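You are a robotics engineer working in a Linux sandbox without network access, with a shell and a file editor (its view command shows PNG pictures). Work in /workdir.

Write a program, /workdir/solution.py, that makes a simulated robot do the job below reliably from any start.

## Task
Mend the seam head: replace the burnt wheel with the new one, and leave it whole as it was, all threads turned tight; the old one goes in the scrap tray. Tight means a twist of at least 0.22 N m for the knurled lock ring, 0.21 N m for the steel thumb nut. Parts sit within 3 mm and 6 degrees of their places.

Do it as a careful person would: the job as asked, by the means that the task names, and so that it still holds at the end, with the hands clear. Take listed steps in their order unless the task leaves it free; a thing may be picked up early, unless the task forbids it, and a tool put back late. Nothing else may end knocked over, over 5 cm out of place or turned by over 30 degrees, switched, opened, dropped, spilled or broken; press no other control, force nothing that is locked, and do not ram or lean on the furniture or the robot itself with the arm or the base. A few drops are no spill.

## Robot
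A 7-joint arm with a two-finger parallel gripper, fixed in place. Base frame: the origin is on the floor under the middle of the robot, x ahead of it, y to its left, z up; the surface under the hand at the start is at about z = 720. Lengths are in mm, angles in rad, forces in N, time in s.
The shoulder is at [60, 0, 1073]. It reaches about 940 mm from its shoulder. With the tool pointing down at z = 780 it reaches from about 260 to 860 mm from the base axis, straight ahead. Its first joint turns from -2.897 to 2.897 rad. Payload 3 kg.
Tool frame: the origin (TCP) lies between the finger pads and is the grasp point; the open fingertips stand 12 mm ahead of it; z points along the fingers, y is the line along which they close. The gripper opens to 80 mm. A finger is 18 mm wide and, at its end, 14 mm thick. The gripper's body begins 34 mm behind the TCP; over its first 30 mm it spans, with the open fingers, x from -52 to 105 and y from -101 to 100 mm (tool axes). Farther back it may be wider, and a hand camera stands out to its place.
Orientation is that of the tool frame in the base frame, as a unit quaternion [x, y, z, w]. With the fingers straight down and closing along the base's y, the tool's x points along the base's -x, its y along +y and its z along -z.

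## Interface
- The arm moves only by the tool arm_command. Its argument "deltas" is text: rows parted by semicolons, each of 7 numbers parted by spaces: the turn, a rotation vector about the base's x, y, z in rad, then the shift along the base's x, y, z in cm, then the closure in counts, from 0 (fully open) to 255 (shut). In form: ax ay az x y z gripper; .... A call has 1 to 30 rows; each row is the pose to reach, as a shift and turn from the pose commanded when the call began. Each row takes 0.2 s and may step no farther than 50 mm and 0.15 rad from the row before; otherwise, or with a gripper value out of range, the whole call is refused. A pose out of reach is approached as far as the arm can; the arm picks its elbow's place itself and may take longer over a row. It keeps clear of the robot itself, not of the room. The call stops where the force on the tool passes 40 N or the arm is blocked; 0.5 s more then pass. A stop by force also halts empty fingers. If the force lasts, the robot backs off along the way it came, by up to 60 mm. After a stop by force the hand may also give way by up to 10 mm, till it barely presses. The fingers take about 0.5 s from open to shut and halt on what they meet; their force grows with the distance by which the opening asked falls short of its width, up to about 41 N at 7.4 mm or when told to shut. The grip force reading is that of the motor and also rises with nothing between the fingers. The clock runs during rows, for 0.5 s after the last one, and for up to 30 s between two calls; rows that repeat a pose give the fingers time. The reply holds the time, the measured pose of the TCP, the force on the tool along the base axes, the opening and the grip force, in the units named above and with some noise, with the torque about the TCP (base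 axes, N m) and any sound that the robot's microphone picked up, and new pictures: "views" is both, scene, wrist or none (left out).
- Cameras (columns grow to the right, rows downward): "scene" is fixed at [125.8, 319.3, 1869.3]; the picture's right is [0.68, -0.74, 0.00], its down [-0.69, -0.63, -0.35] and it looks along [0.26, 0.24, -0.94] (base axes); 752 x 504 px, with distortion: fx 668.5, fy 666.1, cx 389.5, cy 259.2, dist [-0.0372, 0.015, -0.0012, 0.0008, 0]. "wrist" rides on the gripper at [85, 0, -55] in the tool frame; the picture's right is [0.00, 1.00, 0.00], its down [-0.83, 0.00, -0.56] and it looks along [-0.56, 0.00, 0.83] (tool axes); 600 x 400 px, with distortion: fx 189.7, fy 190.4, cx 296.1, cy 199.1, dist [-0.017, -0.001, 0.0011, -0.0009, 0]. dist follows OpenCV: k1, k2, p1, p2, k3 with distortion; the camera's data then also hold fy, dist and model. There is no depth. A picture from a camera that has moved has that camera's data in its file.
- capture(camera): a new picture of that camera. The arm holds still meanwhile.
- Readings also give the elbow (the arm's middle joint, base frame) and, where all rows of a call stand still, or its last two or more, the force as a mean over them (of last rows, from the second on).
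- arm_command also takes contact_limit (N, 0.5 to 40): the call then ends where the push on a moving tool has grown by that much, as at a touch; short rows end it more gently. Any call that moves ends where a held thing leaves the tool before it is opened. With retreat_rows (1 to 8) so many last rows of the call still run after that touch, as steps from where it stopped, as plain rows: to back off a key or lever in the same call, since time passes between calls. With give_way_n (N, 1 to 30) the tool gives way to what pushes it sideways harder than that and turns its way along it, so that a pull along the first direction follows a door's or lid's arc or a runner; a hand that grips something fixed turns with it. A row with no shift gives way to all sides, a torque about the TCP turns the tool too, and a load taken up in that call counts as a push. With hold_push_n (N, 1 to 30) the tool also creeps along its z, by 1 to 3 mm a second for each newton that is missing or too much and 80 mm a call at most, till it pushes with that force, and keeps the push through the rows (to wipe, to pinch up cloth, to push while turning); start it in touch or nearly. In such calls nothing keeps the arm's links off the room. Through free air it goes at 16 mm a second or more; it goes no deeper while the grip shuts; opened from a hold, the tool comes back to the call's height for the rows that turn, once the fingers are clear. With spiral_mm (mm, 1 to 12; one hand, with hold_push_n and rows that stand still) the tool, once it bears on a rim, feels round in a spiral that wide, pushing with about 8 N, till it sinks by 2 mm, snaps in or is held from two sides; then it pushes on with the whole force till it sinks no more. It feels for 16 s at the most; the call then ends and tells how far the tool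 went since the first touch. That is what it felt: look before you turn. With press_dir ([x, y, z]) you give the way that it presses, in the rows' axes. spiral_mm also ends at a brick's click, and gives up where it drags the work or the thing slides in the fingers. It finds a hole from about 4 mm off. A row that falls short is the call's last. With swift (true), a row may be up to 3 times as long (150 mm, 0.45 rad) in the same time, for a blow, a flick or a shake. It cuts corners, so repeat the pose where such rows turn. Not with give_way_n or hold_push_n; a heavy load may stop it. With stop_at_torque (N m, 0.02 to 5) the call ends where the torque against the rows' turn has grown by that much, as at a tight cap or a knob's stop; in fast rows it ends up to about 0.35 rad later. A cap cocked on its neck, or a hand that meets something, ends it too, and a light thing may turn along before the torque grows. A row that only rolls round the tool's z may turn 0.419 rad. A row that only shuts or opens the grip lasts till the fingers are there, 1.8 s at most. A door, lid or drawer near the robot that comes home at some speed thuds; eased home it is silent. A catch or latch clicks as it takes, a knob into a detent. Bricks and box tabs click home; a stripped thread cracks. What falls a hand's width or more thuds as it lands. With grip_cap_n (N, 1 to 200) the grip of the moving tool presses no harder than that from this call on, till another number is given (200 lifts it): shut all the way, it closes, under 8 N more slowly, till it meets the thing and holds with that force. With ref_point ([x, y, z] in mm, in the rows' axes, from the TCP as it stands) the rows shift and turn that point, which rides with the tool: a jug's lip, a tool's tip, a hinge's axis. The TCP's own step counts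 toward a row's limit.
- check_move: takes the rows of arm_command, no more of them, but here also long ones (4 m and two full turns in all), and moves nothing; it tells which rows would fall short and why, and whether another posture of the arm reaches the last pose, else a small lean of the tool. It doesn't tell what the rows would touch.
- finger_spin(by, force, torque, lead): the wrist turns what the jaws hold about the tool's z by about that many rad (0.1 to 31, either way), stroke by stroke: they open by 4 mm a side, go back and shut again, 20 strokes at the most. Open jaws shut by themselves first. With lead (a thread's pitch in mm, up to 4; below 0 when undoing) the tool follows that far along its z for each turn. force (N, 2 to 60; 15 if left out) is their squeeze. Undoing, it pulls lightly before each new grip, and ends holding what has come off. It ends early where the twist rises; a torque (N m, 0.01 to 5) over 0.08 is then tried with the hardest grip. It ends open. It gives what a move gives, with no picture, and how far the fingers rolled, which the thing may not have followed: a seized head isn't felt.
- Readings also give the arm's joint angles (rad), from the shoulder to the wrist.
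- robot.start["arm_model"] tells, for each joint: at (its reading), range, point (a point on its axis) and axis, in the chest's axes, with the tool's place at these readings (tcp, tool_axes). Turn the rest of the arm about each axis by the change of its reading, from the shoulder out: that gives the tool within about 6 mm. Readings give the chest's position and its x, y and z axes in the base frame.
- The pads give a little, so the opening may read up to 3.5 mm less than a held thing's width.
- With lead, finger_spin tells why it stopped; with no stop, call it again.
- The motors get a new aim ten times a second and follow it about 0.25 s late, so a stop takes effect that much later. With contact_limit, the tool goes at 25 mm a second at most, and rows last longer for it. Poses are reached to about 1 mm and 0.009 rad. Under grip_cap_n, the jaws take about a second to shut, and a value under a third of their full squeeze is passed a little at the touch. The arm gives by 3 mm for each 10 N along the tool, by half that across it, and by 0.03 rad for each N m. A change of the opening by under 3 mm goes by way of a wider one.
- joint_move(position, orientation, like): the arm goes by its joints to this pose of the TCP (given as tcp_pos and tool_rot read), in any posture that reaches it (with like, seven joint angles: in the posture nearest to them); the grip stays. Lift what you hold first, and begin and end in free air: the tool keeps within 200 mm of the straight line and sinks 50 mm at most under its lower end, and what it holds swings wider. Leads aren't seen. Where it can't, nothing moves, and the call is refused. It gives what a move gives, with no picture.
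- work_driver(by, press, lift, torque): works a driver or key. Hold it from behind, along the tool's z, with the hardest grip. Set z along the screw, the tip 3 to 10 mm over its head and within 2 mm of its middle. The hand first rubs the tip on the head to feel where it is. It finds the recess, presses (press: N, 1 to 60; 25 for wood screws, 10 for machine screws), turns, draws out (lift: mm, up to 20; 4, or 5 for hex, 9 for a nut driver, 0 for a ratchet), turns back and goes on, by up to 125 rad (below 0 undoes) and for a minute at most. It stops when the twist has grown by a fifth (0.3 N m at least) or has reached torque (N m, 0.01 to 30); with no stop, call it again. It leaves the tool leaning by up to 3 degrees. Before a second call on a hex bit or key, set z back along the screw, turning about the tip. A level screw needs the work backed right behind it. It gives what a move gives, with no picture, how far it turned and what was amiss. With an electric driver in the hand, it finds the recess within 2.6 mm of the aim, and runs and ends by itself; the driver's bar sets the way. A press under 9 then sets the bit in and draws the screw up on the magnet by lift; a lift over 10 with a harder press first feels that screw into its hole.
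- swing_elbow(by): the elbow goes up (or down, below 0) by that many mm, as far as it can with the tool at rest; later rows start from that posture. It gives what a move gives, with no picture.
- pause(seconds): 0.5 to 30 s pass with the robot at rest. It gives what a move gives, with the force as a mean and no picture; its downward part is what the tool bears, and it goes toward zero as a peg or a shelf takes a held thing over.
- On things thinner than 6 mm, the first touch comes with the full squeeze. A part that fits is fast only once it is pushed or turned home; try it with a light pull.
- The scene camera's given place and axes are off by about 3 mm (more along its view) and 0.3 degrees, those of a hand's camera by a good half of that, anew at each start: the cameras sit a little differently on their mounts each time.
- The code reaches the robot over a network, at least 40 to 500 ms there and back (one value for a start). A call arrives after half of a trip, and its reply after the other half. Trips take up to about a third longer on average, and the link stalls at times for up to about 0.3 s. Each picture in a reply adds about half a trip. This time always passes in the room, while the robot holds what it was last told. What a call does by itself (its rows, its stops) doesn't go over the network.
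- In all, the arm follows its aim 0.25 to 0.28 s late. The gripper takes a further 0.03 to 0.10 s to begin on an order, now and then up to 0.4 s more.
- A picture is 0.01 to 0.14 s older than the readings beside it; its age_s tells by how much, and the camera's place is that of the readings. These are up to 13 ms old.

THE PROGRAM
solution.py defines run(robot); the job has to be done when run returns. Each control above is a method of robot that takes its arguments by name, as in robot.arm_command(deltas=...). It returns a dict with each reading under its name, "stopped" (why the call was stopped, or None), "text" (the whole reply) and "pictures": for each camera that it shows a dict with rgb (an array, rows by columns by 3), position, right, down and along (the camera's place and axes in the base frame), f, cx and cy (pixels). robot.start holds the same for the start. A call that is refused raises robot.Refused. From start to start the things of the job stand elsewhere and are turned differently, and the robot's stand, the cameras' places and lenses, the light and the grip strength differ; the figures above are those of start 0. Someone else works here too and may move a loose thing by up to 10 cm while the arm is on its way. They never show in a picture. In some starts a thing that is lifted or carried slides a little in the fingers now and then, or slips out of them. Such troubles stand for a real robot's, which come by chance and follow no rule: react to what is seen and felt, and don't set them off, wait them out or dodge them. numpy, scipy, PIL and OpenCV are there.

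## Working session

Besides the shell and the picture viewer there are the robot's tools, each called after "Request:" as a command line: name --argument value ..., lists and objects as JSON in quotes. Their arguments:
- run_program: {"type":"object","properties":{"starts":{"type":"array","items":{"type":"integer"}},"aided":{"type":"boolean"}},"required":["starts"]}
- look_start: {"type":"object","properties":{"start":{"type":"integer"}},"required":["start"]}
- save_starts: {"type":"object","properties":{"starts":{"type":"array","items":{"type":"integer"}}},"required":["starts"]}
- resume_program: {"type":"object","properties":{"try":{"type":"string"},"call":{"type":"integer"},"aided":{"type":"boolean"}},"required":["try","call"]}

Start 0 reads:
clock: 0.0
tcp_pos: [154.6, 489.1, 1079.6]
tool_rot: [0.0, 1.0, 0.0, 0.0]
contact_force: [0.3, 0.6, 0.2]
torque: [0.03, 0.0, -0.02]
gripper_width: 79.9
finger_force: 0.1
joint angles: [1.368, -0.152, 0.01, 2.222, 0.002, 1.072, 1.379]
elbow: [66.3, 34.7, 1397.6]
chest position: [-0.0, 0.1, 1072.9]
chest axes: [[1.0, 0.0, 0.0], [0.0, 1.0, 0.0], [0.0, 0.0, 1.0]]
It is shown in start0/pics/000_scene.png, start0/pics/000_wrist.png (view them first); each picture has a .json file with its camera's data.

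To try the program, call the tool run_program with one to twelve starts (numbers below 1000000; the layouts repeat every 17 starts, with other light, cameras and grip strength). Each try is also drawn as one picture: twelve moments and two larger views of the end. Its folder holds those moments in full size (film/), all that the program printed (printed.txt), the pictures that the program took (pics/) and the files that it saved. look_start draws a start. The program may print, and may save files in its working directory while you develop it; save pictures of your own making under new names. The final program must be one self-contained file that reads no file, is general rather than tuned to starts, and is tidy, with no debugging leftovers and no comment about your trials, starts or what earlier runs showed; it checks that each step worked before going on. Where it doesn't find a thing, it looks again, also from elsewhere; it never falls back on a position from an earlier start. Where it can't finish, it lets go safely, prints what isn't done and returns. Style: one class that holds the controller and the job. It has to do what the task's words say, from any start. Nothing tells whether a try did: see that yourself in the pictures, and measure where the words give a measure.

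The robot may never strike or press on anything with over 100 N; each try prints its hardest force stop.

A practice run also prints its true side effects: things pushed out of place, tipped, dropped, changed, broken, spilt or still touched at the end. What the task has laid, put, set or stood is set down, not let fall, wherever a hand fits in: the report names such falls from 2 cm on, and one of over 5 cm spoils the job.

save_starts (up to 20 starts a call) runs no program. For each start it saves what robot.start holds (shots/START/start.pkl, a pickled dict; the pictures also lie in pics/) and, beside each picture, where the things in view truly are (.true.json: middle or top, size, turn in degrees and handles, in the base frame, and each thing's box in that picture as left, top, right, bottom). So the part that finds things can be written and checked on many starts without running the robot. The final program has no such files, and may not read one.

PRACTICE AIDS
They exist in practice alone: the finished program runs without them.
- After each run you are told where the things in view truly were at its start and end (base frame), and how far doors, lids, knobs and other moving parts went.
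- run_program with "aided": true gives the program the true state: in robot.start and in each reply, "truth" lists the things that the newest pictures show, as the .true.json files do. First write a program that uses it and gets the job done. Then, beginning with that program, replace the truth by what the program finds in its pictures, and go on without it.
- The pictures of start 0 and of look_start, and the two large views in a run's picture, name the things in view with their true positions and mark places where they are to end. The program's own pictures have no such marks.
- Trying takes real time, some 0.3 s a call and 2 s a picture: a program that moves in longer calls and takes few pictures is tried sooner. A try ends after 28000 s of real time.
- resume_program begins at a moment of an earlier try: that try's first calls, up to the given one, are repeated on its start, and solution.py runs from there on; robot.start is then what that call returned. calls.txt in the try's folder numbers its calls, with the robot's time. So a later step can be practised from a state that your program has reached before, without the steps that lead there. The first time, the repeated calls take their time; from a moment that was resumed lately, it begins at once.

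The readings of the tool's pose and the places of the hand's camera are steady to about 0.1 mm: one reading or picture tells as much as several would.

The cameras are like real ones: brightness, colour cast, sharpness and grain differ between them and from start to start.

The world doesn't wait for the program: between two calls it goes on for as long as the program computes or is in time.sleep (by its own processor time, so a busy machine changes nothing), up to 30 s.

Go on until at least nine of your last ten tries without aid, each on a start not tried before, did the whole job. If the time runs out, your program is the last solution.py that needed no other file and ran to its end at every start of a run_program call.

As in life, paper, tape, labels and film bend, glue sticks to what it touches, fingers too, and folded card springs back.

```bash
cd /workdir; ls -laR . | head -50; cat start0/pics/*.json; nproc; free -g; python3 -c "import cv2,scipy,numpy;print(cv2.__version__,scipy.__version__,numpy.__version__)"
```

```text
.:
total 16
drwxr-xr-x  4 agent agent 4096 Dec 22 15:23 .
drwxr-xr-x 22 root  root  4096 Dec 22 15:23 ..
drwxr-xr-x  2 agent agent 4096 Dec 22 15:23 pics
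drwxr-xr-x  3 agent agent 4096 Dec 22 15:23 start0

./pics:
total 8
drwxr-xr-x 2 agent agent 4096 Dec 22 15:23 .
drwxr-xr-x 4 agent agent 4096 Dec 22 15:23 ..

./start0:
total 12
drwxr-xr-x 3 agent agent 4096 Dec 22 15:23 .
drwxr-xr-x 4 agent agent 4096 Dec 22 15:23 ..
drwxr-xr-x 2 agent agent 4096 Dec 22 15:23 pics

./start0/pics:
total 700
drwxr-xr-x 2 agent agent   4096 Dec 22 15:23 .
drwxr-xr-x 3 agent agent   4096 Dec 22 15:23 ..
-rw-r--r-- 1 agent agent    274 Jan  1  1970 000_scene.json
-rw-r--r-- 1 agent agent 421299 Jan  1  1970 000_scene.png
-rw-r--r-- 1 agent agent    268 Jan  1  1970 000_wrist.json
-rw-r--r-- 1 agent agent 275619 Jan  1  1970 000_wrist.png
{"position": [125.8, 319.3, 1869.3], "right": [0.6765, -0.7364, 0.0], "down": [-0.6892, -0.6332, -0.3523], "along": [0.2594, 0.2383, -0.9359], "f": 668.5, "cx": 389.5, "cy": 259.2, "fy": 666.1, "dist": [-0.0372, 0.015, -0.0012, 0.0008, 0], "model": "radial", "age_s": 0.025}{"position": [69.0, 488.9, 1135.5], "right": [-0.0011, 1.0, -0.0002], "down": [0.827, 0.001, 0.5621], "along": [0.5621, 0.0004, -0.827], "f": 189.7, "cx": 296.1, "cy": 199.1, "fy": 190.4, "dist": [-0.017, -0.001, 0.0011, -0.0009, 0], "model": "radial", "age_s": 0.041}2
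               total        used        free      shared  buff/cache   available
Mem:               3           0           3           0           0           3
Swap:              0           0           0
4.12.0 1.16.1 2.3.5
```

View /workdir/start0/pics/000_scene.png

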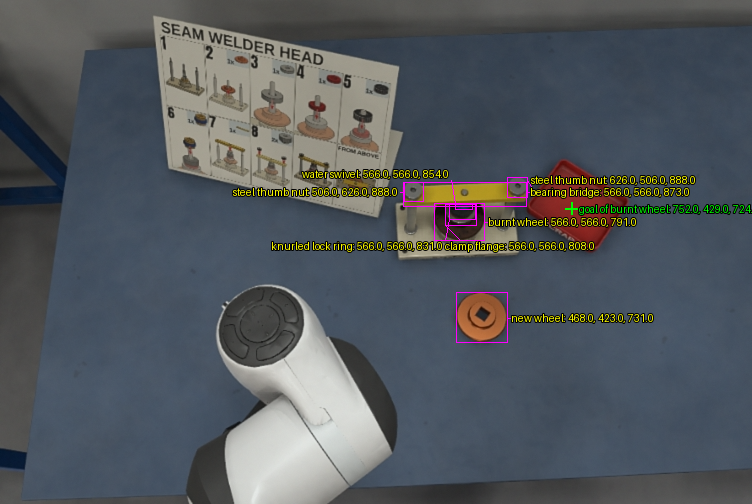

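View /workdir/start0/pics/000_wrist.png

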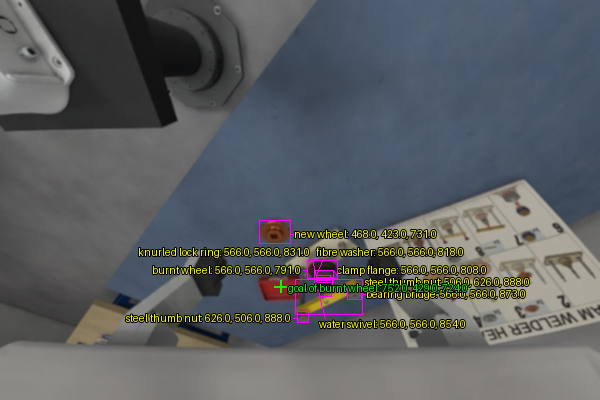

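Request:
save_starts --starts '[0,1,2,3,4,5,6,7,8,9,10,11,12,13,14,15,16]'

```text
shots/0: start.pkl, pics/000_scene.true.json, pics/000_wrist.true.json
shots/1: start.pkl, pics/000_scene.true.json, pics/000_wrist.true.json
shots/2: start.pkl, pics/000_scene.true.json, pics/000_wrist.true.json
shots/3: start.pkl, pics/000_scene.true.json, pics/000_wrist.true.json
shots/4: start.pkl, pics/000_scene.true.json, pics/000_wrist.true.json
shots/5: start.pkl, pics/000_scene.true.json, pics/000_wrist.true.json
shots/6: start.pkl, pics/000_scene.true.json, pics/000_wrist.true.json
shots/7: start.pkl, pics/000_scene.true.json, pics/000_wrist.true.json
shots/8: start.pkl, pics/000_scene.true.json, pics/000_wrist.true.json
shots/9: start.pkl, pics/000_scene.true.json, pics/000_wrist.true.json
shots/10: start.pkl, pics/000_scene.true.json, pics/000_wrist.true.json
shots/11: start.pkl, pics/000_scene.true.json, pics/000_wrist.true.json
shots/12: start.pkl, pics/000_scene.true.json, pics/000_wrist.true.json
shots/13: start.pkl, pics/000_scene.true.json, pics/000_wrist.true.json
shots/14: start.pkl, pics/000_scene.true.json, pics/000_wrist.true.json
shots/15: start.pkl, pics/000_scene.true.json, pics/000_wrist.true.json
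shots/16: start.pkl, pics/000_scene.true.json, pics/000_wrist.true.json
```

```bash
cd /workdir; ls -R shots/0; cat shots/0/pics/000_scene.true.json; echo; cat shots/0/pics/000_wrist.true.json; python3 -c "
import pickle
s=pickle.load(open('shots/0/start.pkl','rb'))
for k,v in s.items():
    if k!='pictures': print(k,':',v)
for c,p in s['pictures'].items():
    print(c,{k:(v if k!='rgb' else v.shape) for k,v in p.items()})
"
```

```text
shots/0:
pics
start.pkl

shots/0/pics:
000_scene.json
000_scene.png
000_scene.true.json
000_wrist.json
000_wrist.png
000_wrist.true.json
{"time_s": 0.0, "things": [{"name": "new wheel", "centre": [468.0, 423.0, 731.0], "size": [89.0, 89.0, 22.0], "yaw": 7.0, "tilt": 0, "foot_top_z": [720.0, 742.0], "box": [456, 292, 507, 342]}, {"name": "clamp flange", "centre": [566.0, 566.0, 808.0], "size": [52.0, 52.0, 12.0], "yaw": -45.0, "tilt": 0, "foot_top_z": [802.0, 814.0], "box": [445, 204, 476, 225]}, {"name": "fibre washer", "centre": [566.0, 566.0, 818.0], "size": [40.0, 40.0, 9.0], "yaw": -45.0, "tilt": 0, "foot_top_z": [814.0, 823.0]}, {"name": "water swivel", "centre": [566.0, 566.0, 854.0], "size": [34.0, 34.0, 24.0], "yaw": -45.0, "tilt": 0, "foot_top_z": [842.0, 866.0], "box": [455, 204, 472, 209]}, {"name": "bearing bridge", "centre": [566.0, 566.0, 873.0], "size": [200.0, 30.0, 12.0], "yaw": -45.0, "tilt": 0, "foot_top_z": [867.0, 879.0], "box": [403, 182, 526, 206]}, {"name": "knurled lock ring", "centre": [566.0, 566.0, 831.0], "size": [44.0, 44.0, 15.0], "yaw": -45.0, "tilt": 0, "foot_top_z": [823.0, 838.0], "box": [449, 204, 475, 219]}, {"name": "steel thumb nut", "centre": [506.0, 626.0, 888.0], "size": [30.0, 30.0, 18.0], "yaw": -45.0, "tilt": 0, "foot_top_z": [879.0, 897.0], "box": [404, 182, 423, 201]}, {"name": "steel thumb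 nut", "centre": [626.0, 506.0, 888.0], "size": [30.0, 30.0, 18.0], "yaw": -45.0, "tilt": 0, "foot_top_z": [879.0, 897.0], "box": [507, 177, 527, 197]}, {"name": "burnt wheel", "centre": [566.0, 566.0, 791.0], "size": [89.0, 89.0, 22.0], "yaw": -45.0, "tilt": 0, "foot_top_z": [780.0, 802.0], "box": [434, 203, 484, 240]}, {"name": "scrap tray", "top": [752.0, 429.0, 724.0], "size": [144.0, 124.0], "yaw": -84.0}]}
{"time_s": 0.0, "things": [{"name": "new wheel", "centre": [468.0, 423.0, 731.0], "size": [89.0, 89.0, 22.0], "yaw": 7.0, "tilt": 0, "foot_top_z": [720.0, 742.0], "box": [259, 220, 290, 243]}, {"name": "clamp flange", "centre": [566.0, 566.0, 808.0], "size": [52.0, 52.0, 12.0], "yaw": -45.0, "tilt": 0, "foot_top_z": [802.0, 814.0], "box": [314, 270, 333, 282]}, {"name": "fibre washer", "centre": [566.0, 566.0, 818.0], "size": [40.0, 40.0, 9.0], "yaw": -45.0, "tilt": 0, "foot_top_z": [814.0, 823.0], "box": [316, 275, 330, 280]}, {"name": "water swivel", "centre": [566.0, 566.0, 854.0], "size": [34.0, 34.0, 24.0], "yaw": -45.0, "tilt": 0, "foot_top_z": [842.0, 866.0], "box": [319, 286, 331, 296]}, {"name": "bearing bridge", "centre": [566.0, 566.0, 873.0], "size": [200.0, 30.0, 12.0], "yaw": -45.0, "tilt": 0, "foot_top_z": [867.0, 879.0], "box": [295, 279, 362, 314]}, {"name": "knurled lock ring", "centre": [566.0, 566.0, 831.0], "size": [44.0, 44.0, 15.0], "yaw": -45.0, "tilt": 0, "foot_top_z": [823.0, 838.0], "box": [316, 277, 332, 290]}, {"name": "steel thumb nut", "centre": [506.0, 626.0, 888.0], "size": [30.0, 30.0, 18.0], "yaw": -45.0, "tilt": 0, "foot_top_z": [879.0, 897.0], "box": [347, 286, 361, 299]}, {"name": "steel thumb nut", "centre": [626.0, 506.0, 888.0], "size": [30.0, 30.0, 18.0], "yaw": -45.0, "tilt": 0, "foot_top_z": [879.0, 897.0], "box": [297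, 311, 308, 322]}, {"name": "burnt wheel", "centre": [566.0, 566.0, 791.0], "size": [89.0, 89.0, 22.0], "yaw": -45.0, "tilt": 0, "foot_top_z": [780.0, 802.0], "box": [307, 260, 337, 278]}, {"name": "scrap tray", "top": [752.0, 429.0, 724.0], "size": [144.0, 124.0], "yaw": -84.0}]}stopped : None
text : clock: 0.0
tcp_pos: [154.6, 489.1, 1079.6]
tool_rot: [0.0, 1.0, 0.0, 0.0]
contact_force: [0.3, 0.6, 0.2]
torque: [0.03, 0.0, -0.02]
gripper_width: 79.9
finger_force: 0.1
joint angles: [1.368, -0.152, 0.01, 2.222, 0.002, 1.072, 1.379]
elbow: [66.3, 34.7, 1397.6]
chest position: [-0.0, 0.1, 1072.9]
chest axes: [[1.0, 0.0, 0.0], [0.0, 1.0, 0.0], [0.0, 0.0, 1.0]]
clock : 0.0
tcp_pos : [154.6, 489.1, 1079.6]
tool_rot : [0.0, 1.0, 0.0, 0.0]
contact_force : [0.3, 0.6, 0.2]
torque : [0.03, 0.0, -0.02]
gripper_width : 79.9
finger_force : 0.1
joint angles : [1.368, -0.152, 0.01, 2.222, 0.002, 1.072, 1.379]
elbow : [66.3, 34.7, 1397.6]
chest position : [-0.0, 0.1, 1072.9]
chest axes : [[1.0, 0.0, 0.0], [0.0, 1.0, 0.0], [0.0, 0.0, 1.0]]
arm_model : {'at': [1.36851, -0.15202, 0.01117, 2.2218, 0.00192, 1.07198, 1.37864], 'range': [[-2.86234, 2.86234], [-1.72788, 1.72788], [-2.86234, 2.86234], [0.10472, 3.03687], [-2.86234, 2.86234], [-0.57596, 3.12414], [-3.64774, 2.07694]], 'point': [[60.0, 0.0, 0.0], [60.0, 0.0, 0.0], [50.4, -46.9, 312.4], [65.9, 33.2, 324.8], [137.7, 402.9, 213.5], [137.7, 402.9, 213.5], [154.5, 489.3, 106.5]], 'axis': [[0.0, 0.0, 1.0], [-0.9796, 0.2009, 0.0], [-0.0304, -0.1484, 0.9885], [-0.9818, 0.1902, -0.0017], [0.1678, 0.8619, -0.4785], [-0.9816, 0.191, -0.0001], [0.0, -0.0001, -1.0]], 'slides': [False, False, False, False, False, False, False], 'tcp': [154.5, 489.3, 6.5], 'tool_axes': [[-1.0, 0.0, 0.0], [0.0, 1.0, -0.0001], [0.0, -0.0001, -1.0]]}
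scene {'position': array([ 125.8,  319.3, 1869.3]), 'right': array([ 0.6765, -0.7364,  0.    ]), 'down': array([-0.6892, -0.6332, -0.3523]), 'along': array([ 0.2594,  0.2383, -0.9359]), 'f': 668.5, 'cx': 389.5, 'cy': 259.2, 'fy': 666.1, 'dist': array([-0.0372,  0.015 , -0.0012,  0.0008,  0.    ]), 'model': 'radial', 'age_s': 0.025, 'rgb': (504, 752, 3)}
wrist {'position': array([  69. ,  488.9, 1135.5]), 'right': array([-1.1e-03,  1.0e+00, -2.0e-04]), 'down': array([0.827 , 0.001 , 0.5621]), 'along': array([ 5.621e-01,  4.000e-04, -8.270e-01]), 'f': 189.7, 'cx': 296.1, 'cy': 199.1, 'fy': 190.4, 'dist': array([-0.017 , -0.001 ,  0.0011, -0.0009,  0.    ]), 'model': 'radial', 'age_s': 0.041, 'rgb': (400, 600, 3)}
```

```bash
cd /workdir; python3 -c "
import pickle,json,numpy as np,cv2
ims=[]
for i in range(17):
    s=pickle.load(open(f'shots/{i}/start.pkl','rb'))
    t=json.load(open(f'shots/{i}/pics/000_scene.true.json'))['things']
    p=s['pictures']['scene']
    print(i,'tcp',s['tcp_pos'],s['tool_rot'],'chest',s['chest position'],'cam',p['position'],p['along'],p['f'],p['rgb'].shape, s['pictures']['wrist']['f'],s['pictures']['wrist']['rgb'].shape, s['joint angles'])
    for x in t: print('    ',x['name'],x.get('centre',x.get('top')),x['size'],x['yaw'],x.get('foot_top_z'))
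    ims.append(cv2.resize(p['rgb'][:,:,::-1],(752,504)))
ims.append(np.zeros_like(ims[0]))
for k in range(3):
    g=ims[6*k:6*k+6]
    cv2.imwrite(f'pics/grid{k}.png',np.vstack([np.hstack(g[0:2]),np.hstack(g[2:4]),np.hstack(g[4:6])]))
"
```

```text
0 tcp [154.6, 489.1, 1079.6] [0.0, 1.0, 0.0, 0.0] chest [-0.0, 0.1, 1072.9] cam [ 125.8  319.3 1869.3] [ 0.2594  0.2383 -0.9359] 668.5 (504, 752, 3) 189.7 (400, 600, 3) [1.368, -0.152, 0.01, 2.222, 0.002, 1.072, 1.379]
     new wheel [468.0, 423.0, 731.0] [89.0, 89.0, 22.0] 7.0 [720.0, 742.0]
     clamp flange [566.0, 566.0, 808.0] [52.0, 52.0, 12.0] -45.0 [802.0, 814.0]
     fibre washer [566.0, 566.0, 818.0] [40.0, 40.0, 9.0] -45.0 [814.0, 823.0]
     water swivel [566.0, 566.0, 854.0] [34.0, 34.0, 24.0] -45.0 [842.0, 866.0]
     bearing bridge [566.0, 566.0, 873.0] [200.0, 30.0, 12.0] -45.0 [867.0, 879.0]
     knurled lock ring [566.0, 566.0, 831.0] [44.0, 44.0, 15.0] -45.0 [823.0, 838.0]
     steel thumb nut [506.0, 626.0, 888.0] [30.0, 30.0, 18.0] -45.0 [879.0, 897.0]
     steel thumb nut [626.0, 506.0, 888.0] [30.0, 30.0, 18.0] -45.0 [879.0, 897.0]
     burnt wheel [566.0, 566.0, 791.0] [89.0, 89.0, 22.0] -45.0 [780.0, 802.0]
     scrap tray [752.0, 429.0, 724.0] [144.0, 124.0] -84.0 None
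1 tcp [375.4, 273.0, 1137.0] [0.0, 1.0, 0.0, 0.0] chest [-0.1, 0.1, 1073.1] cam [ 434.4  366.1 1805. ] [-0.0414  0.1718 -0.9843] 484.9 (504, 752, 3) 189.7 (400, 600, 3) [0.693, -0.442, 0.017, 2.351, 0.009, 1.232, 0.707]
     new wheel [305.0, 610.0, 731.0] [89.0, 89.0, 22.0] -130.0 [720.0, 742.0]
     clamp flange [460.0, 601.0, 808.0] [52.0, 52.0, 12.0] -45.0 [802.0, 814.0]
     fibre washer [460.0, 601.0, 818.0] [40.0, 40.0, 9.0] -45.0 [814.0, 823.0]
     water swivel [460.0, 601.0, 854.0] [34.0, 34.0, 24.0] -45.0 [842.0, 866.0]
     bearing bridge [460.0, 601.0, 873.0] [200.0, 30.0, 12.0] -45.0 [867.0, 879.0]
     knurled lock ring [460.0, 601.0, 831.0] [44.0, 44.0, 15.0] -45.0 [823.0, 838.0]
     steel thumb nut [400.0, 661.0, 888.0] [30.0, 30.0, 18.0] -45.0 [879.0, 897.0]
     steel thumb nut [520.0, 541.0, 888.0] [30.0, 30.0, 18.0] -45.0 [879.0, 897.0]
     burnt wheel [460.0, 601.0, 791.0] [89.0, 89.0, 22.0] -45.0 [780.0, 802.0]
     scrap tray [583.0, 409.0, 724.0] [144.0, 124.0] -67.0 None
2 tcp [402.9, 188.9, 1101.6] [0.0, 1.0, 0.0, 0.0] chest [-0.1, 0.1, 1073.2] cam [ 194.4  -16.6 1761.8] [ 0.3993 -0.0074 -0.9168] 668.5 (504, 752, 3) 189.7 (400, 600, 3) [0.499, -0.506, 0.003, 2.494, 0.002, 1.152, 0.503]
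     new wheel [667.0, 198.0, 731.0] [89.0, 89.0, 22.0] 162.0 [720.0, 742.0]
     clamp flange [650.0, 0.0, 808.0] [52.0, 52.0, 12.0] -90.0 [802.0, 814.0]
     fibre washer [650.0, 0.0, 818.0] [40.0, 40.0, 9.0] -90.0 [814.0, 823.0]
     water swivel [650.0, 0.0, 854.0] [34.0, 34.0, 24.0] -90.0 [842.0, 866.0]
     bearing bridge [650.0, 0.0, 873.0] [200.0, 30.0, 12.0] -90.0 [867.0, 879.0]
     knurled lock ring [650.0, 0.0, 831.0] [44.0, 44.0, 15.0] -90.0 [823.0, 838.0]
     steel thumb nut [650.0, 85.0, 888.0] [30.0, 30.0, 18.0] -90.0 [879.0, 897.0]
     steel thumb nut [650.0, -85.0, 888.0] [30.0, 30.0, 18.0] -90.0 [879.0, 897.0]
     burnt wheel [650.0, 0.0, 791.0] [89.0, 89.0, 22.0] -90.0 [780.0, 802.0]
     scrap tray [555.0, -237.0, 724.0] [144.0, 124.0] -119.0 None
3 tcp [293.8, 425.1, 1124.9] [0.0, 1.0, 0.0, 0.0] chest [-0.1, -0.0, 1073.0] cam [ 269.6  312.9 1821.6] [ 0.3688  0.0084 -0.9295] 668.5 (504, 752, 3) 189.7 (400, 600, 3) [1.066, -0.223, 0.002, 2.18, 0.0, 1.187, 1.068]
     new wheel [652.0, 518.0, 731.0] [89.0, 89.0, 22.0] -113.0 [720.0, 742.0]
     clamp flange [650.0, 250.0, 808.0] [52.0, 52.0, 12.0] -90.0 [802.0, 814.0]
     fibre washer [650.0, 250.0, 818.0] [40.0, 40.0, 9.0] -90.0 [814.0, 823.0]
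     water swivel [650.0, 250.0, 854.0] [34.0, 34.0, 24.0] -90.0 [842.0, 866.0]
     bearing bridge [650.0, 250.0, 873.0] [200.0, 30.0, 12.0] -90.0 [867.0, 879.0]
     knurled lock ring [650.0, 250.0, 831.0] [44.0, 44.0, 15.0] -90.0 [823.0, 838.0]
     steel thumb nut [650.0, 335.0, 888.0] [30.0, 30.0, 18.0] -90.0 [879.0, 897.0]
     steel thumb nut [650.0, 165.0, 888.0] [30.0, 30.0, 18.0] -90.0 [879.0, 897.0]
     burnt wheel [650.0, 250.0, 791.0] [89.0, 89.0, 22.0] -90.0 [780.0, 802.0]
     scrap tray [769.0, 43.0, 724.0] [144.0, 124.0] -116.0 None
4 tcp [393.0, 118.5, 1087.8] [0.0, 1.0, 0.0, 0.0] chest [-0.2, 0.1, 1072.8] cam [ -87.5 -400.1 1467.7] [ 0.7349  0.4219 -0.5309] 668.5 (504, 752, 3) 189.7 (400, 600, 3) [0.33, -0.627, 0.01, 2.62, 0.007, 1.148, 0.337]
     new wheel [588.0, 140.0, 731.0] [89.0, 89.0, 22.0] -106.0 [720.0, 742.0]
     clamp flange [700.0, 0.0, 808.0] [52.0, 52.0, 12.0] -90.0 [802.0, 814.0]
     fibre washer [700.0, 0.0, 818.0] [40.0, 40.0, 9.0] -90.0 [814.0, 823.0]
     water swivel [700.0, 0.0, 854.0] [34.0, 34.0, 24.0] -90.0 [842.0, 866.0]
     bearing bridge [700.0, 0.0, 873.0] [200.0, 30.0, 12.0] -90.0 [867.0, 879.0]
     knurled lock ring [700.0, 0.0, 831.0] [44.0, 44.0, 15.0] -90.0 [823.0, 838.0]
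     steel thumb nut [700.0, 85.0, 888.0] [30.0, 30.0, 18.0] -90.0 [879.0, 897.0]
     steel thumb nut [700.0, -85.0, 888.0] [30.0, 30.0, 18.0] -90.0 [879.0, 897.0]
     burnt wheel [700.0, 0.0, 791.0] [89.0, 89.0, 22.0] -90.0 [780.0, 802.0]
     scrap tray [752.0, -306.0, 724.0] [144.0, 124.0] -94.0 None
5 tcp [435.6, -46.6, 1121.5] [0.0, 1.0, 0.0, 0.0] chest [-0.1, 0.1, 1073.0] cam [ 331.4  133.3 1760.1] [ 0.3161  0.0426 -0.9478] 660.9 (504, 752, 3) 189.7 (400, 600, 3) [-0.093, -0.562, -0.026, 2.485, -0.014, 1.216, -0.11]
     new wheel [586.0, 288.0, 731.0] [89.0, 89.0, 22.0] 4.0 [720.0, 742.0]
     clamp flange [700.0, 200.0, 808.0] [52.0, 52.0, 12.0] -90.0 [802.0, 814.0]
     fibre washer [700.0, 200.0, 818.0] [40.0, 40.0, 9.0] -90.0 [814.0, 823.0]
     water swivel [700.0, 200.0, 854.0] [34.0, 34.0, 24.0] -90.0 [842.0, 866.0]
     bearing bridge [700.0, 200.0, 873.0] [200.0, 30.0, 12.0] -90.0 [867.0, 879.0]
     knurled lock ring [700.0, 200.0, 831.0] [44.0, 44.0, 15.0] -90.0 [823.0, 838.0]
     steel thumb nut [700.0, 285.0, 888.0] [30.0, 30.0, 18.0] -90.0 [879.0, 897.0]
     steel thumb nut [700.0, 115.0, 888.0] [30.0, 30.0, 18.0] -90.0 [879.0, 897.0]
     burnt wheel [700.0, 200.0, 791.0] [89.0, 89.0, 22.0] -90.0 [780.0, 802.0]
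     scrap tray [809.0, -21.0, 724.0] [144.0, 124.0] -93.0 None
6 tcp [420.4, -252.7, 1087.7] [0.0, 1.0, 0.0, 0.0] chest [0.1, -0.0, 1073.0] cam [ 188.5 1046.3 1726.1] [ 0.3929 -0.6649 -0.6353] 668.5 (504, 752, 3) 189.7 (400, 600, 3) [0.271, -0.492, -0.796, 2.37, -0.377, 1.159, -0.304]
     new wheel [713.0, 353.0, 731.0] [89.0, 89.0, 22.0] 43.0 [720.0, 742.0]
     clamp flange [650.0, 150.0, 808.0] [52.0, 52.0, 12.0] -90.0 [802.0, 814.0]
     fibre washer [650.0, 150.0, 818.0] [40.0, 40.0, 9.0] -90.0 [814.0, 823.0]
     water swivel [650.0, 150.0, 854.0] [34.0, 34.0, 24.0] -90.0 [842.0, 866.0]
     bearing bridge [650.0, 150.0, 873.0] [200.0, 30.0, 12.0] -90.0 [867.0, 879.0]
     knurled lock ring [650.0, 150.0, 831.0] [44.0, 44.0, 15.0] -90.0 [823.0, 838.0]
     steel thumb nut [650.0, 235.0, 888.0] [30.0, 30.0, 18.0] -90.0 [879.0, 897.0]
     steel thumb nut [650.0, 65.0, 888.0] [30.0, 30.0, 18.0] -90.0 [879.0, 897.0]
     burnt wheel [650.0, 150.0, 791.0] [89.0, 89.0, 22.0] -90.0 [780.0, 802.0]
     scrap tray [711.0, -38.0, 724.0] [144.0, 124.0] -87.0 None
7 tcp [367.3, -120.8, 1100.6] [0.0, 1.0, 0.0, 0.0] chest [0.2, -0.1, 1073.0] cam [ 355.8   77.4 1823.1] [ 0.2556 -0.0325 -0.9662] 668.5 (504, 752, 3) 189.7 (400, 600, 3) [-0.232, -0.724, -0.124, 2.648, -0.087, 1.216, -0.295]
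     new wheel [651.0, 264.0, 731.0] [89.0, 89.0, 22.0] 147.0 [720.0, 742.0]
     clamp flange [700.0, 50.0, 808.0] [52.0, 52.0, 12.0] -90.0 [802.0, 814.0]
     fibre washer [700.0, 50.0, 818.0] [40.0, 40.0, 9.0] -90.0 [814.0, 823.0]
     water swivel [700.0, 50.0, 854.0] [34.0, 34.0, 24.0] -90.0 [842.0, 866.0]
     bearing bridge [700.0, 50.0, 873.0] [200.0, 30.0, 12.0] -90.0 [867.0, 879.0]
     knurled lock ring [700.0, 50.0, 831.0] [44.0, 44.0, 15.0] -90.0 [823.0, 838.0]
     steel thumb nut [700.0, 135.0, 888.0] [30.0, 30.0, 18.0] -90.0 [879.0, 897.0]
     steel thumb nut [700.0, -35.0, 888.0] [30.0, 30.0, 18.0] -90.0 [879.0, 897.0]
     burnt wheel [700.0, 50.0, 791.0] [89.0, 89.0, 22.0] -90.0 [780.0, 802.0]
     scrap tray [606.0, -218.0, 724.0] [144.0, 124.0] -63.0 None
8 tcp [283.2, -274.1, 1165.9] [0.0, 1.0, 0.0, 0.0] chest [0.0, -0.1, 1073.1] cam [-156.4  818.6 1684.4] [ 0.5707 -0.6104 -0.5492] 668.5 (504, 752, 3) 189.7 (400, 600, 3) [-0.545, -0.684, -0.265, 2.436, -0.169, 1.375, -0.719]
     new wheel [724.0, 179.0, 731.0] [89.0, 89.0, 22.0] 104.0 [720.0, 742.0]
     clamp flange [650.0, 0.0, 808.0] [52.0, 52.0, 12.0] -90.0 [802.0, 814.0]
     fibre washer [650.0, 0.0, 818.0] [40.0, 40.0, 9.0] -90.0 [814.0, 823.0]
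     water swivel [650.0, 0.0, 854.0] [34.0, 34.0, 24.0] -90.0 [842.0, 866.0]
     bearing bridge [650.0, 0.0, 873.0] [200.0, 30.0, 12.0] -90.0 [867.0, 879.0]
     knurled lock ring [650.0, 0.0, 831.0] [44.0, 44.0, 15.0] -90.0 [823.0, 838.0]
     steel thumb nut [650.0, 85.0, 888.0] [30.0, 30.0, 18.0] -90.0 [879.0, 897.0]
     steel thumb nut [650.0, -85.0, 888.0] [30.0, 30.0, 18.0] -90.0 [879.0, 897.0]
     burnt wheel [650.0, 0.0, 791.0] [89.0, 89.0, 22.0] -90.0 [780.0, 802.0]
     scrap tray [699.0, -302.0, 724.0] [144.0, 124.0] -55.0 None
9 tcp [406.8, -264.5, 1156.6] [0.0, 1.0, 0.0, 0.0] chest [0.0, 0.1, 1073.0] cam [ 276.1  112.8 1804. ] [ 0.3321  0.0141 -0.9431] 627.7 (504, 752, 3) 189.7 (400, 600, 3) [-0.243, -0.417, -0.353, 2.251, -0.145, 1.286, -0.525]
     new wheel [652.0, 299.0, 731.0] [89.0, 89.0, 22.0] 140.0 [720.0, 742.0]
     clamp flange [700.0, 100.0, 808.0] [52.0, 52.0, 12.0] -90.0 [802.0, 814.0]
     fibre washer [700.0, 100.0, 818.0] [40.0, 40.0, 9.0] -90.0 [814.0, 823.0]
     water swivel [700.0, 100.0, 854.0] [34.0, 34.0, 24.0] -90.0 [842.0, 866.0]
     bearing bridge [700.0, 100.0, 873.0] [200.0, 30.0, 12.0] -90.0 [867.0, 879.0]
     knurled lock ring [700.0, 100.0, 831.0] [44.0, 44.0, 15.0] -90.0 [823.0, 838.0]
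     steel thumb nut [700.0, 185.0, 888.0] [30.0, 30.0, 18.0] -90.0 [879.0, 897.0]
     steel thumb nut [700.0, 15.0, 888.0] [30.0, 30.0, 18.0] -90.0 [879.0, 897.0]
     burnt wheel [700.0, 100.0, 791.0] [89.0, 89.0, 22.0] -90.0 [780.0, 802.0]
     scrap tray [556.0, -59.0, 724.0] [144.0, 124.0] -125.0 None
10 tcp [381.1, 274.3, 1171.0] [0.0, 1.0, 0.0, 0.0] chest [0.0, 0.0, 1073.0] cam [-355.1  538.8 1565.3] [ 0.7733  0.0707 -0.6301] 650.2 (504, 752, 3) 189.7 (400, 600, 3) [0.682, -0.435, 0.023, 2.258, 0.009, 1.318, 0.7]
     new wheel [356.0, 733.0, 731.0] [89.0, 89.0, 22.0] -146.0 [720.0, 742.0]
     clamp flange [460.0, 601.0, 808.0] [52.0, 52.0, 12.0] -45.0 [802.0, 814.0]
     fibre washer [460.0, 601.0, 818.0] [40.0, 40.0, 9.0] -45.0 [814.0, 823.0]
     water swivel [460.0, 601.0, 854.0] [34.0, 34.0, 24.0] -45.0 [842.0, 866.0]
     bearing bridge [460.0, 601.0, 873.0] [200.0, 30.0, 12.0] -45.0 [867.0, 879.0]
     knurled lock ring [460.0, 601.0, 831.0] [44.0, 44.0, 15.0] -45.0 [823.0, 838.0]
     steel thumb nut [400.0, 661.0, 888.0] [30.0, 30.0, 18.0] -45.0 [879.0, 897.0]
     steel thumb nut [520.0, 541.0, 888.0] [30.0, 30.0, 18.0] -45.0 [879.0, 897.0]
     burnt wheel [460.0, 601.0, 791.0] [89.0, 89.0, 22.0] -45.0 [780.0, 802.0]
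     scrap tray [658.0, 351.0, 724.0] [144.0, 124.0] -67.0 None
11 tcp [482.2, 278.0, 1082.5] [0.0, 1.0, 0.0, 0.0] chest [0.1, -0.1, 1072.9] cam [ 334.   161.5 2189.9] [ 0.1356  0.2382 -0.9617] 668.5 (504, 752, 3) 189.7 (400, 600, 3) [0.579, -0.133, 0.002, 2.192, 0.0, 1.082, 0.581]
     new wheel [442.0, 736.0, 731.0] [89.0, 89.0, 22.0] -175.0 [720.0, 742.0]
     clamp flange [530.0, 530.0, 808.0] [52.0, 52.0, 12.0] -45.0 [802.0, 814.0]
     fibre washer [530.0, 530.0, 818.0] [40.0, 40.0, 9.0] -45.0 [814.0, 823.0]
     water swivel [530.0, 530.0, 854.0] [34.0, 34.0, 24.0] -45.0 [842.0, 866.0]
     bearing bridge [530.0, 530.0, 873.0] [200.0, 30.0, 12.0] -45.0 [867.0, 879.0]
     knurled lock ring [530.0, 530.0, 831.0] [44.0, 44.0, 15.0] -45.0 [823.0, 838.0]
     steel thumb nut [470.0, 590.0, 888.0] [30.0, 30.0, 18.0] -45.0 [879.0, 897.0]
     steel thumb nut [590.0, 470.0, 888.0] [30.0, 30.0, 18.0] -45.0 [879.0, 897.0]
     burnt wheel [530.0, 530.0, 791.0] [89.0, 89.0, 22.0] -45.0 [780.0, 802.0]
     scrap tray [732.0, 284.0, 724.0] [144.0, 124.0] -66.0 None
     scrap tray [732.0, 284.0, 732.0] [150.0, 130.0, 25.0] -66.0 [720.0, 745.0]
12 tcp [337.1, 447.2, 1074.9] [0.0, 1.0, 0.0, 0.0] chest [0.0, -0.0, 1072.9] cam [ 324.1  239.4 1820.4] [ 0.3683 -0.0769 -0.9265] 668.5 (504, 752, 3) 189.7 (400, 600, 3) [1.014, -0.066, 0.002, 2.138, 0.0, 1.07, 1.016]
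     new wheel [733.0, 331.0, 731.0] [89.0, 89.0, 22.0] -7.0 [720.0, 742.0]
     clamp flange [700.0, 150.0, 808.0] [52.0, 52.0, 12.0] -90.0 [802.0, 814.0]
     water swivel [700.0, 150.0, 854.0] [34.0, 34.0, 24.0] -90.0 [842.0, 866.0]
     bearing bridge [700.0, 150.0, 873.0] [200.0, 30.0, 12.0] -90.0 [867.0, 879.0]
     knurled lock ring [700.0, 150.0, 831.0] [44.0, 44.0, 15.0] -90.0 [823.0, 838.0]
     steel thumb nut [700.0, 235.0, 888.0] [30.0, 30.0, 18.0] -90.0 [879.0, 897.0]
     steel thumb nut [700.0, 65.0, 888.0] [30.0, 30.0, 18.0] -90.0 [879.0, 897.0]
     burnt wheel [700.0, 150.0, 791.0] [89.0, 89.0, 22.0] -90.0 [780.0, 802.0]
     scrap tray [788.0, -105.0, 724.0] [144.0, 124.0] -103.0 None
13 tcp [334.5, 232.5, 1118.1] [0.0, 1.0, 0.0, 0.0] chest [-0.1, 0.1, 1072.9] cam [ 297.6   73.4 1825.5] [ 0.3891 -0.0181 -0.921 ] 668.5 (504, 752, 3) 189.7 (400, 600, 3) [1.018, -0.648, -0.269, 2.536, -0.169, 1.241, 0.859]
     new wheel [720.0, 228.0, 731.0] [89.0, 89.0, 22.0] -154.0 [720.0, 742.0]
     clamp flange [700.0, 50.0, 808.0] [52.0, 52.0, 12.0] -90.0 [802.0, 814.0]
     fibre washer [700.0, 50.0, 818.0] [40.0, 40.0, 9.0] -90.0 [814.0, 823.0]
     water swivel [700.0, 50.0, 854.0] [34.0, 34.0, 24.0] -90.0 [842.0, 866.0]
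     bearing bridge [700.0, 50.0, 873.0] [200.0, 30.0, 12.0] -90.0 [867.0, 879.0]
     knurled lock ring [700.0, 50.0, 831.0] [44.0, 44.0, 15.0] -90.0 [823.0, 838.0]
     steel thumb nut [700.0, 135.0, 888.0] [30.0, 30.0, 18.0] -90.0 [879.0, 897.0]
     steel thumb nut [700.0, -35.0, 888.0] [30.0, 30.0, 18.0] -90.0 [879.0, 897.0]
     burnt wheel [700.0, 50.0, 791.0] [89.0, 89.0, 22.0] -90.0 [780.0, 802.0]
     scrap tray [803.0, -201.0, 724.0] [144.0, 124.0] -64.0 None
14 tcp [328.8, 343.6, 1136.5] [0.0, 1.0, 0.0, 0.0] chest [0.0, -0.1, 1073.1] cam [ 384.7  117.7 1856.5] [ 0.2198 -0.0445 -0.9745] 668.5 (504, 752, 3) 189.7 (400, 600, 3) [0.876, -0.38, 0.026, 2.299, 0.01, 1.222, 0.897]
     new wheel [730.0, 240.0, 731.0] [89.0, 89.0, 22.0] 13.0 [720.0, 742.0]
     clamp flange [700.0, 50.0, 808.0] [52.0, 52.0, 12.0] -90.0 [802.0, 814.0]
     water swivel [700.0, 50.0, 854.0] [34.0, 34.0, 24.0] -90.0 [842.0, 866.0]
     bearing bridge [700.0, 50.0, 873.0] [200.0, 30.0, 12.0] -90.0 [867.0, 879.0]
     knurled lock ring [700.0, 50.0, 831.0] [44.0, 44.0, 15.0] -90.0 [823.0, 838.0]
     steel thumb nut [700.0, 135.0, 888.0] [30.0, 30.0, 18.0] -90.0 [879.0, 897.0]
     steel thumb nut [700.0, -35.0, 888.0] [30.0, 30.0, 18.0] -90.0 [879.0, 897.0]
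     burnt wheel [700.0, 50.0, 791.0] [89.0, 89.0, 22.0] -90.0 [780.0, 802.0]
     scrap tray [572.0, -196.0, 724.0] [144.0, 124.0] -113.0 None
15 tcp [401.4, 87.0, 1104.9] [0.0, 1.0, 0.0, 0.0] chest [-0.2, -0.0, 1073.0] cam [ 144.5 -571.9 1521.3] [ 0.3937  0.6149 -0.6833] 496.1 (504, 752, 3) 189.7 (400, 600, 3) [0.229, -0.644, 0.017, 2.588, 0.012, 1.197, 0.239]
     new wheel [639.0, 222.0, 731.0] [89.0, 89.0, 22.0] 81.0 [720.0, 742.0]
     clamp flange [650.0, 0.0, 808.0] [52.0, 52.0, 12.0] -90.0 [802.0, 814.0]
     fibre washer [650.0, 0.0, 818.0] [40.0, 40.0, 9.0] -90.0 [814.0, 823.0]
     water swivel [650.0, 0.0, 854.0] [34.0, 34.0, 24.0] -90.0 [842.0, 866.0]
     bearing bridge [650.0, 0.0, 873.0] [200.0, 30.0, 12.0] -90.0 [867.0, 879.0]
     knurled lock ring [650.0, 0.0, 831.0] [44.0, 44.0, 15.0] -90.0 [823.0, 838.0]
     steel thumb nut [650.0, 85.0, 888.0] [30.0, 30.0, 18.0] -90.0 [879.0, 897.0]
     steel thumb nut [650.0, -85.0, 888.0] [30.0, 30.0, 18.0] -90.0 [879.0, 897.0]
     burnt wheel [650.0, 0.0, 791.0] [89.0, 89.0, 22.0] -90.0 [780.0, 802.0]
     scrap tray [550.0, -244.0, 724.0] [144.0, 124.0] -105.0 None
16 tcp [446.5, 283.5, 1093.8] [0.0, 1.0, 0.0, 0.0] chest [-0.1, 0.1, 1072.9] cam [ 159.3  303.3 1888.7] [ 0.1695  0.2124 -0.9624] 608.8 (504, 752, 3) 189.7 (400, 600, 3) [0.616, -0.222, 0.016, 2.258, 0.003, 1.105, 0.63]
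     new wheel [245.0, 498.0, 731.0] [89.0, 89.0, 22.0] -94.0 [720.0, 742.0]
     clamp flange [530.0, 530.0, 808.0] [52.0, 52.0, 12.0] -45.0 [802.0, 814.0]
     fibre washer [530.0, 530.0, 818.0] [40.0, 40.0, 9.0] -45.0 [814.0, 823.0]
     water swivel [530.0, 530.0, 854.0] [34.0, 34.0, 24.0] -45.0 [842.0, 866.0]
     bearing bridge [530.0, 530.0, 873.0] [200.0, 30.0, 12.0] -45.0 [867.0, 879.0]
     knurled lock ring [530.0, 530.0, 831.0] [44.0, 44.0, 15.0] -45.0 [823.0, 838.0]
     steel thumb nut [470.0, 590.0, 888.0] [30.0, 30.0, 18.0] -45.0 [879.0, 897.0]
     steel thumb nut [590.0, 470.0, 888.0] [30.0, 30.0, 18.0] -45.0 [879.0, 897.0]
     burnt wheel [530.0, 530.0, 791.0] [89.0, 89.0, 22.0] -45.0 [780.0, 802.0]
     scrap tray [770.0, 366.0, 724.0] [144.0, 124.0] -43.0 None
```

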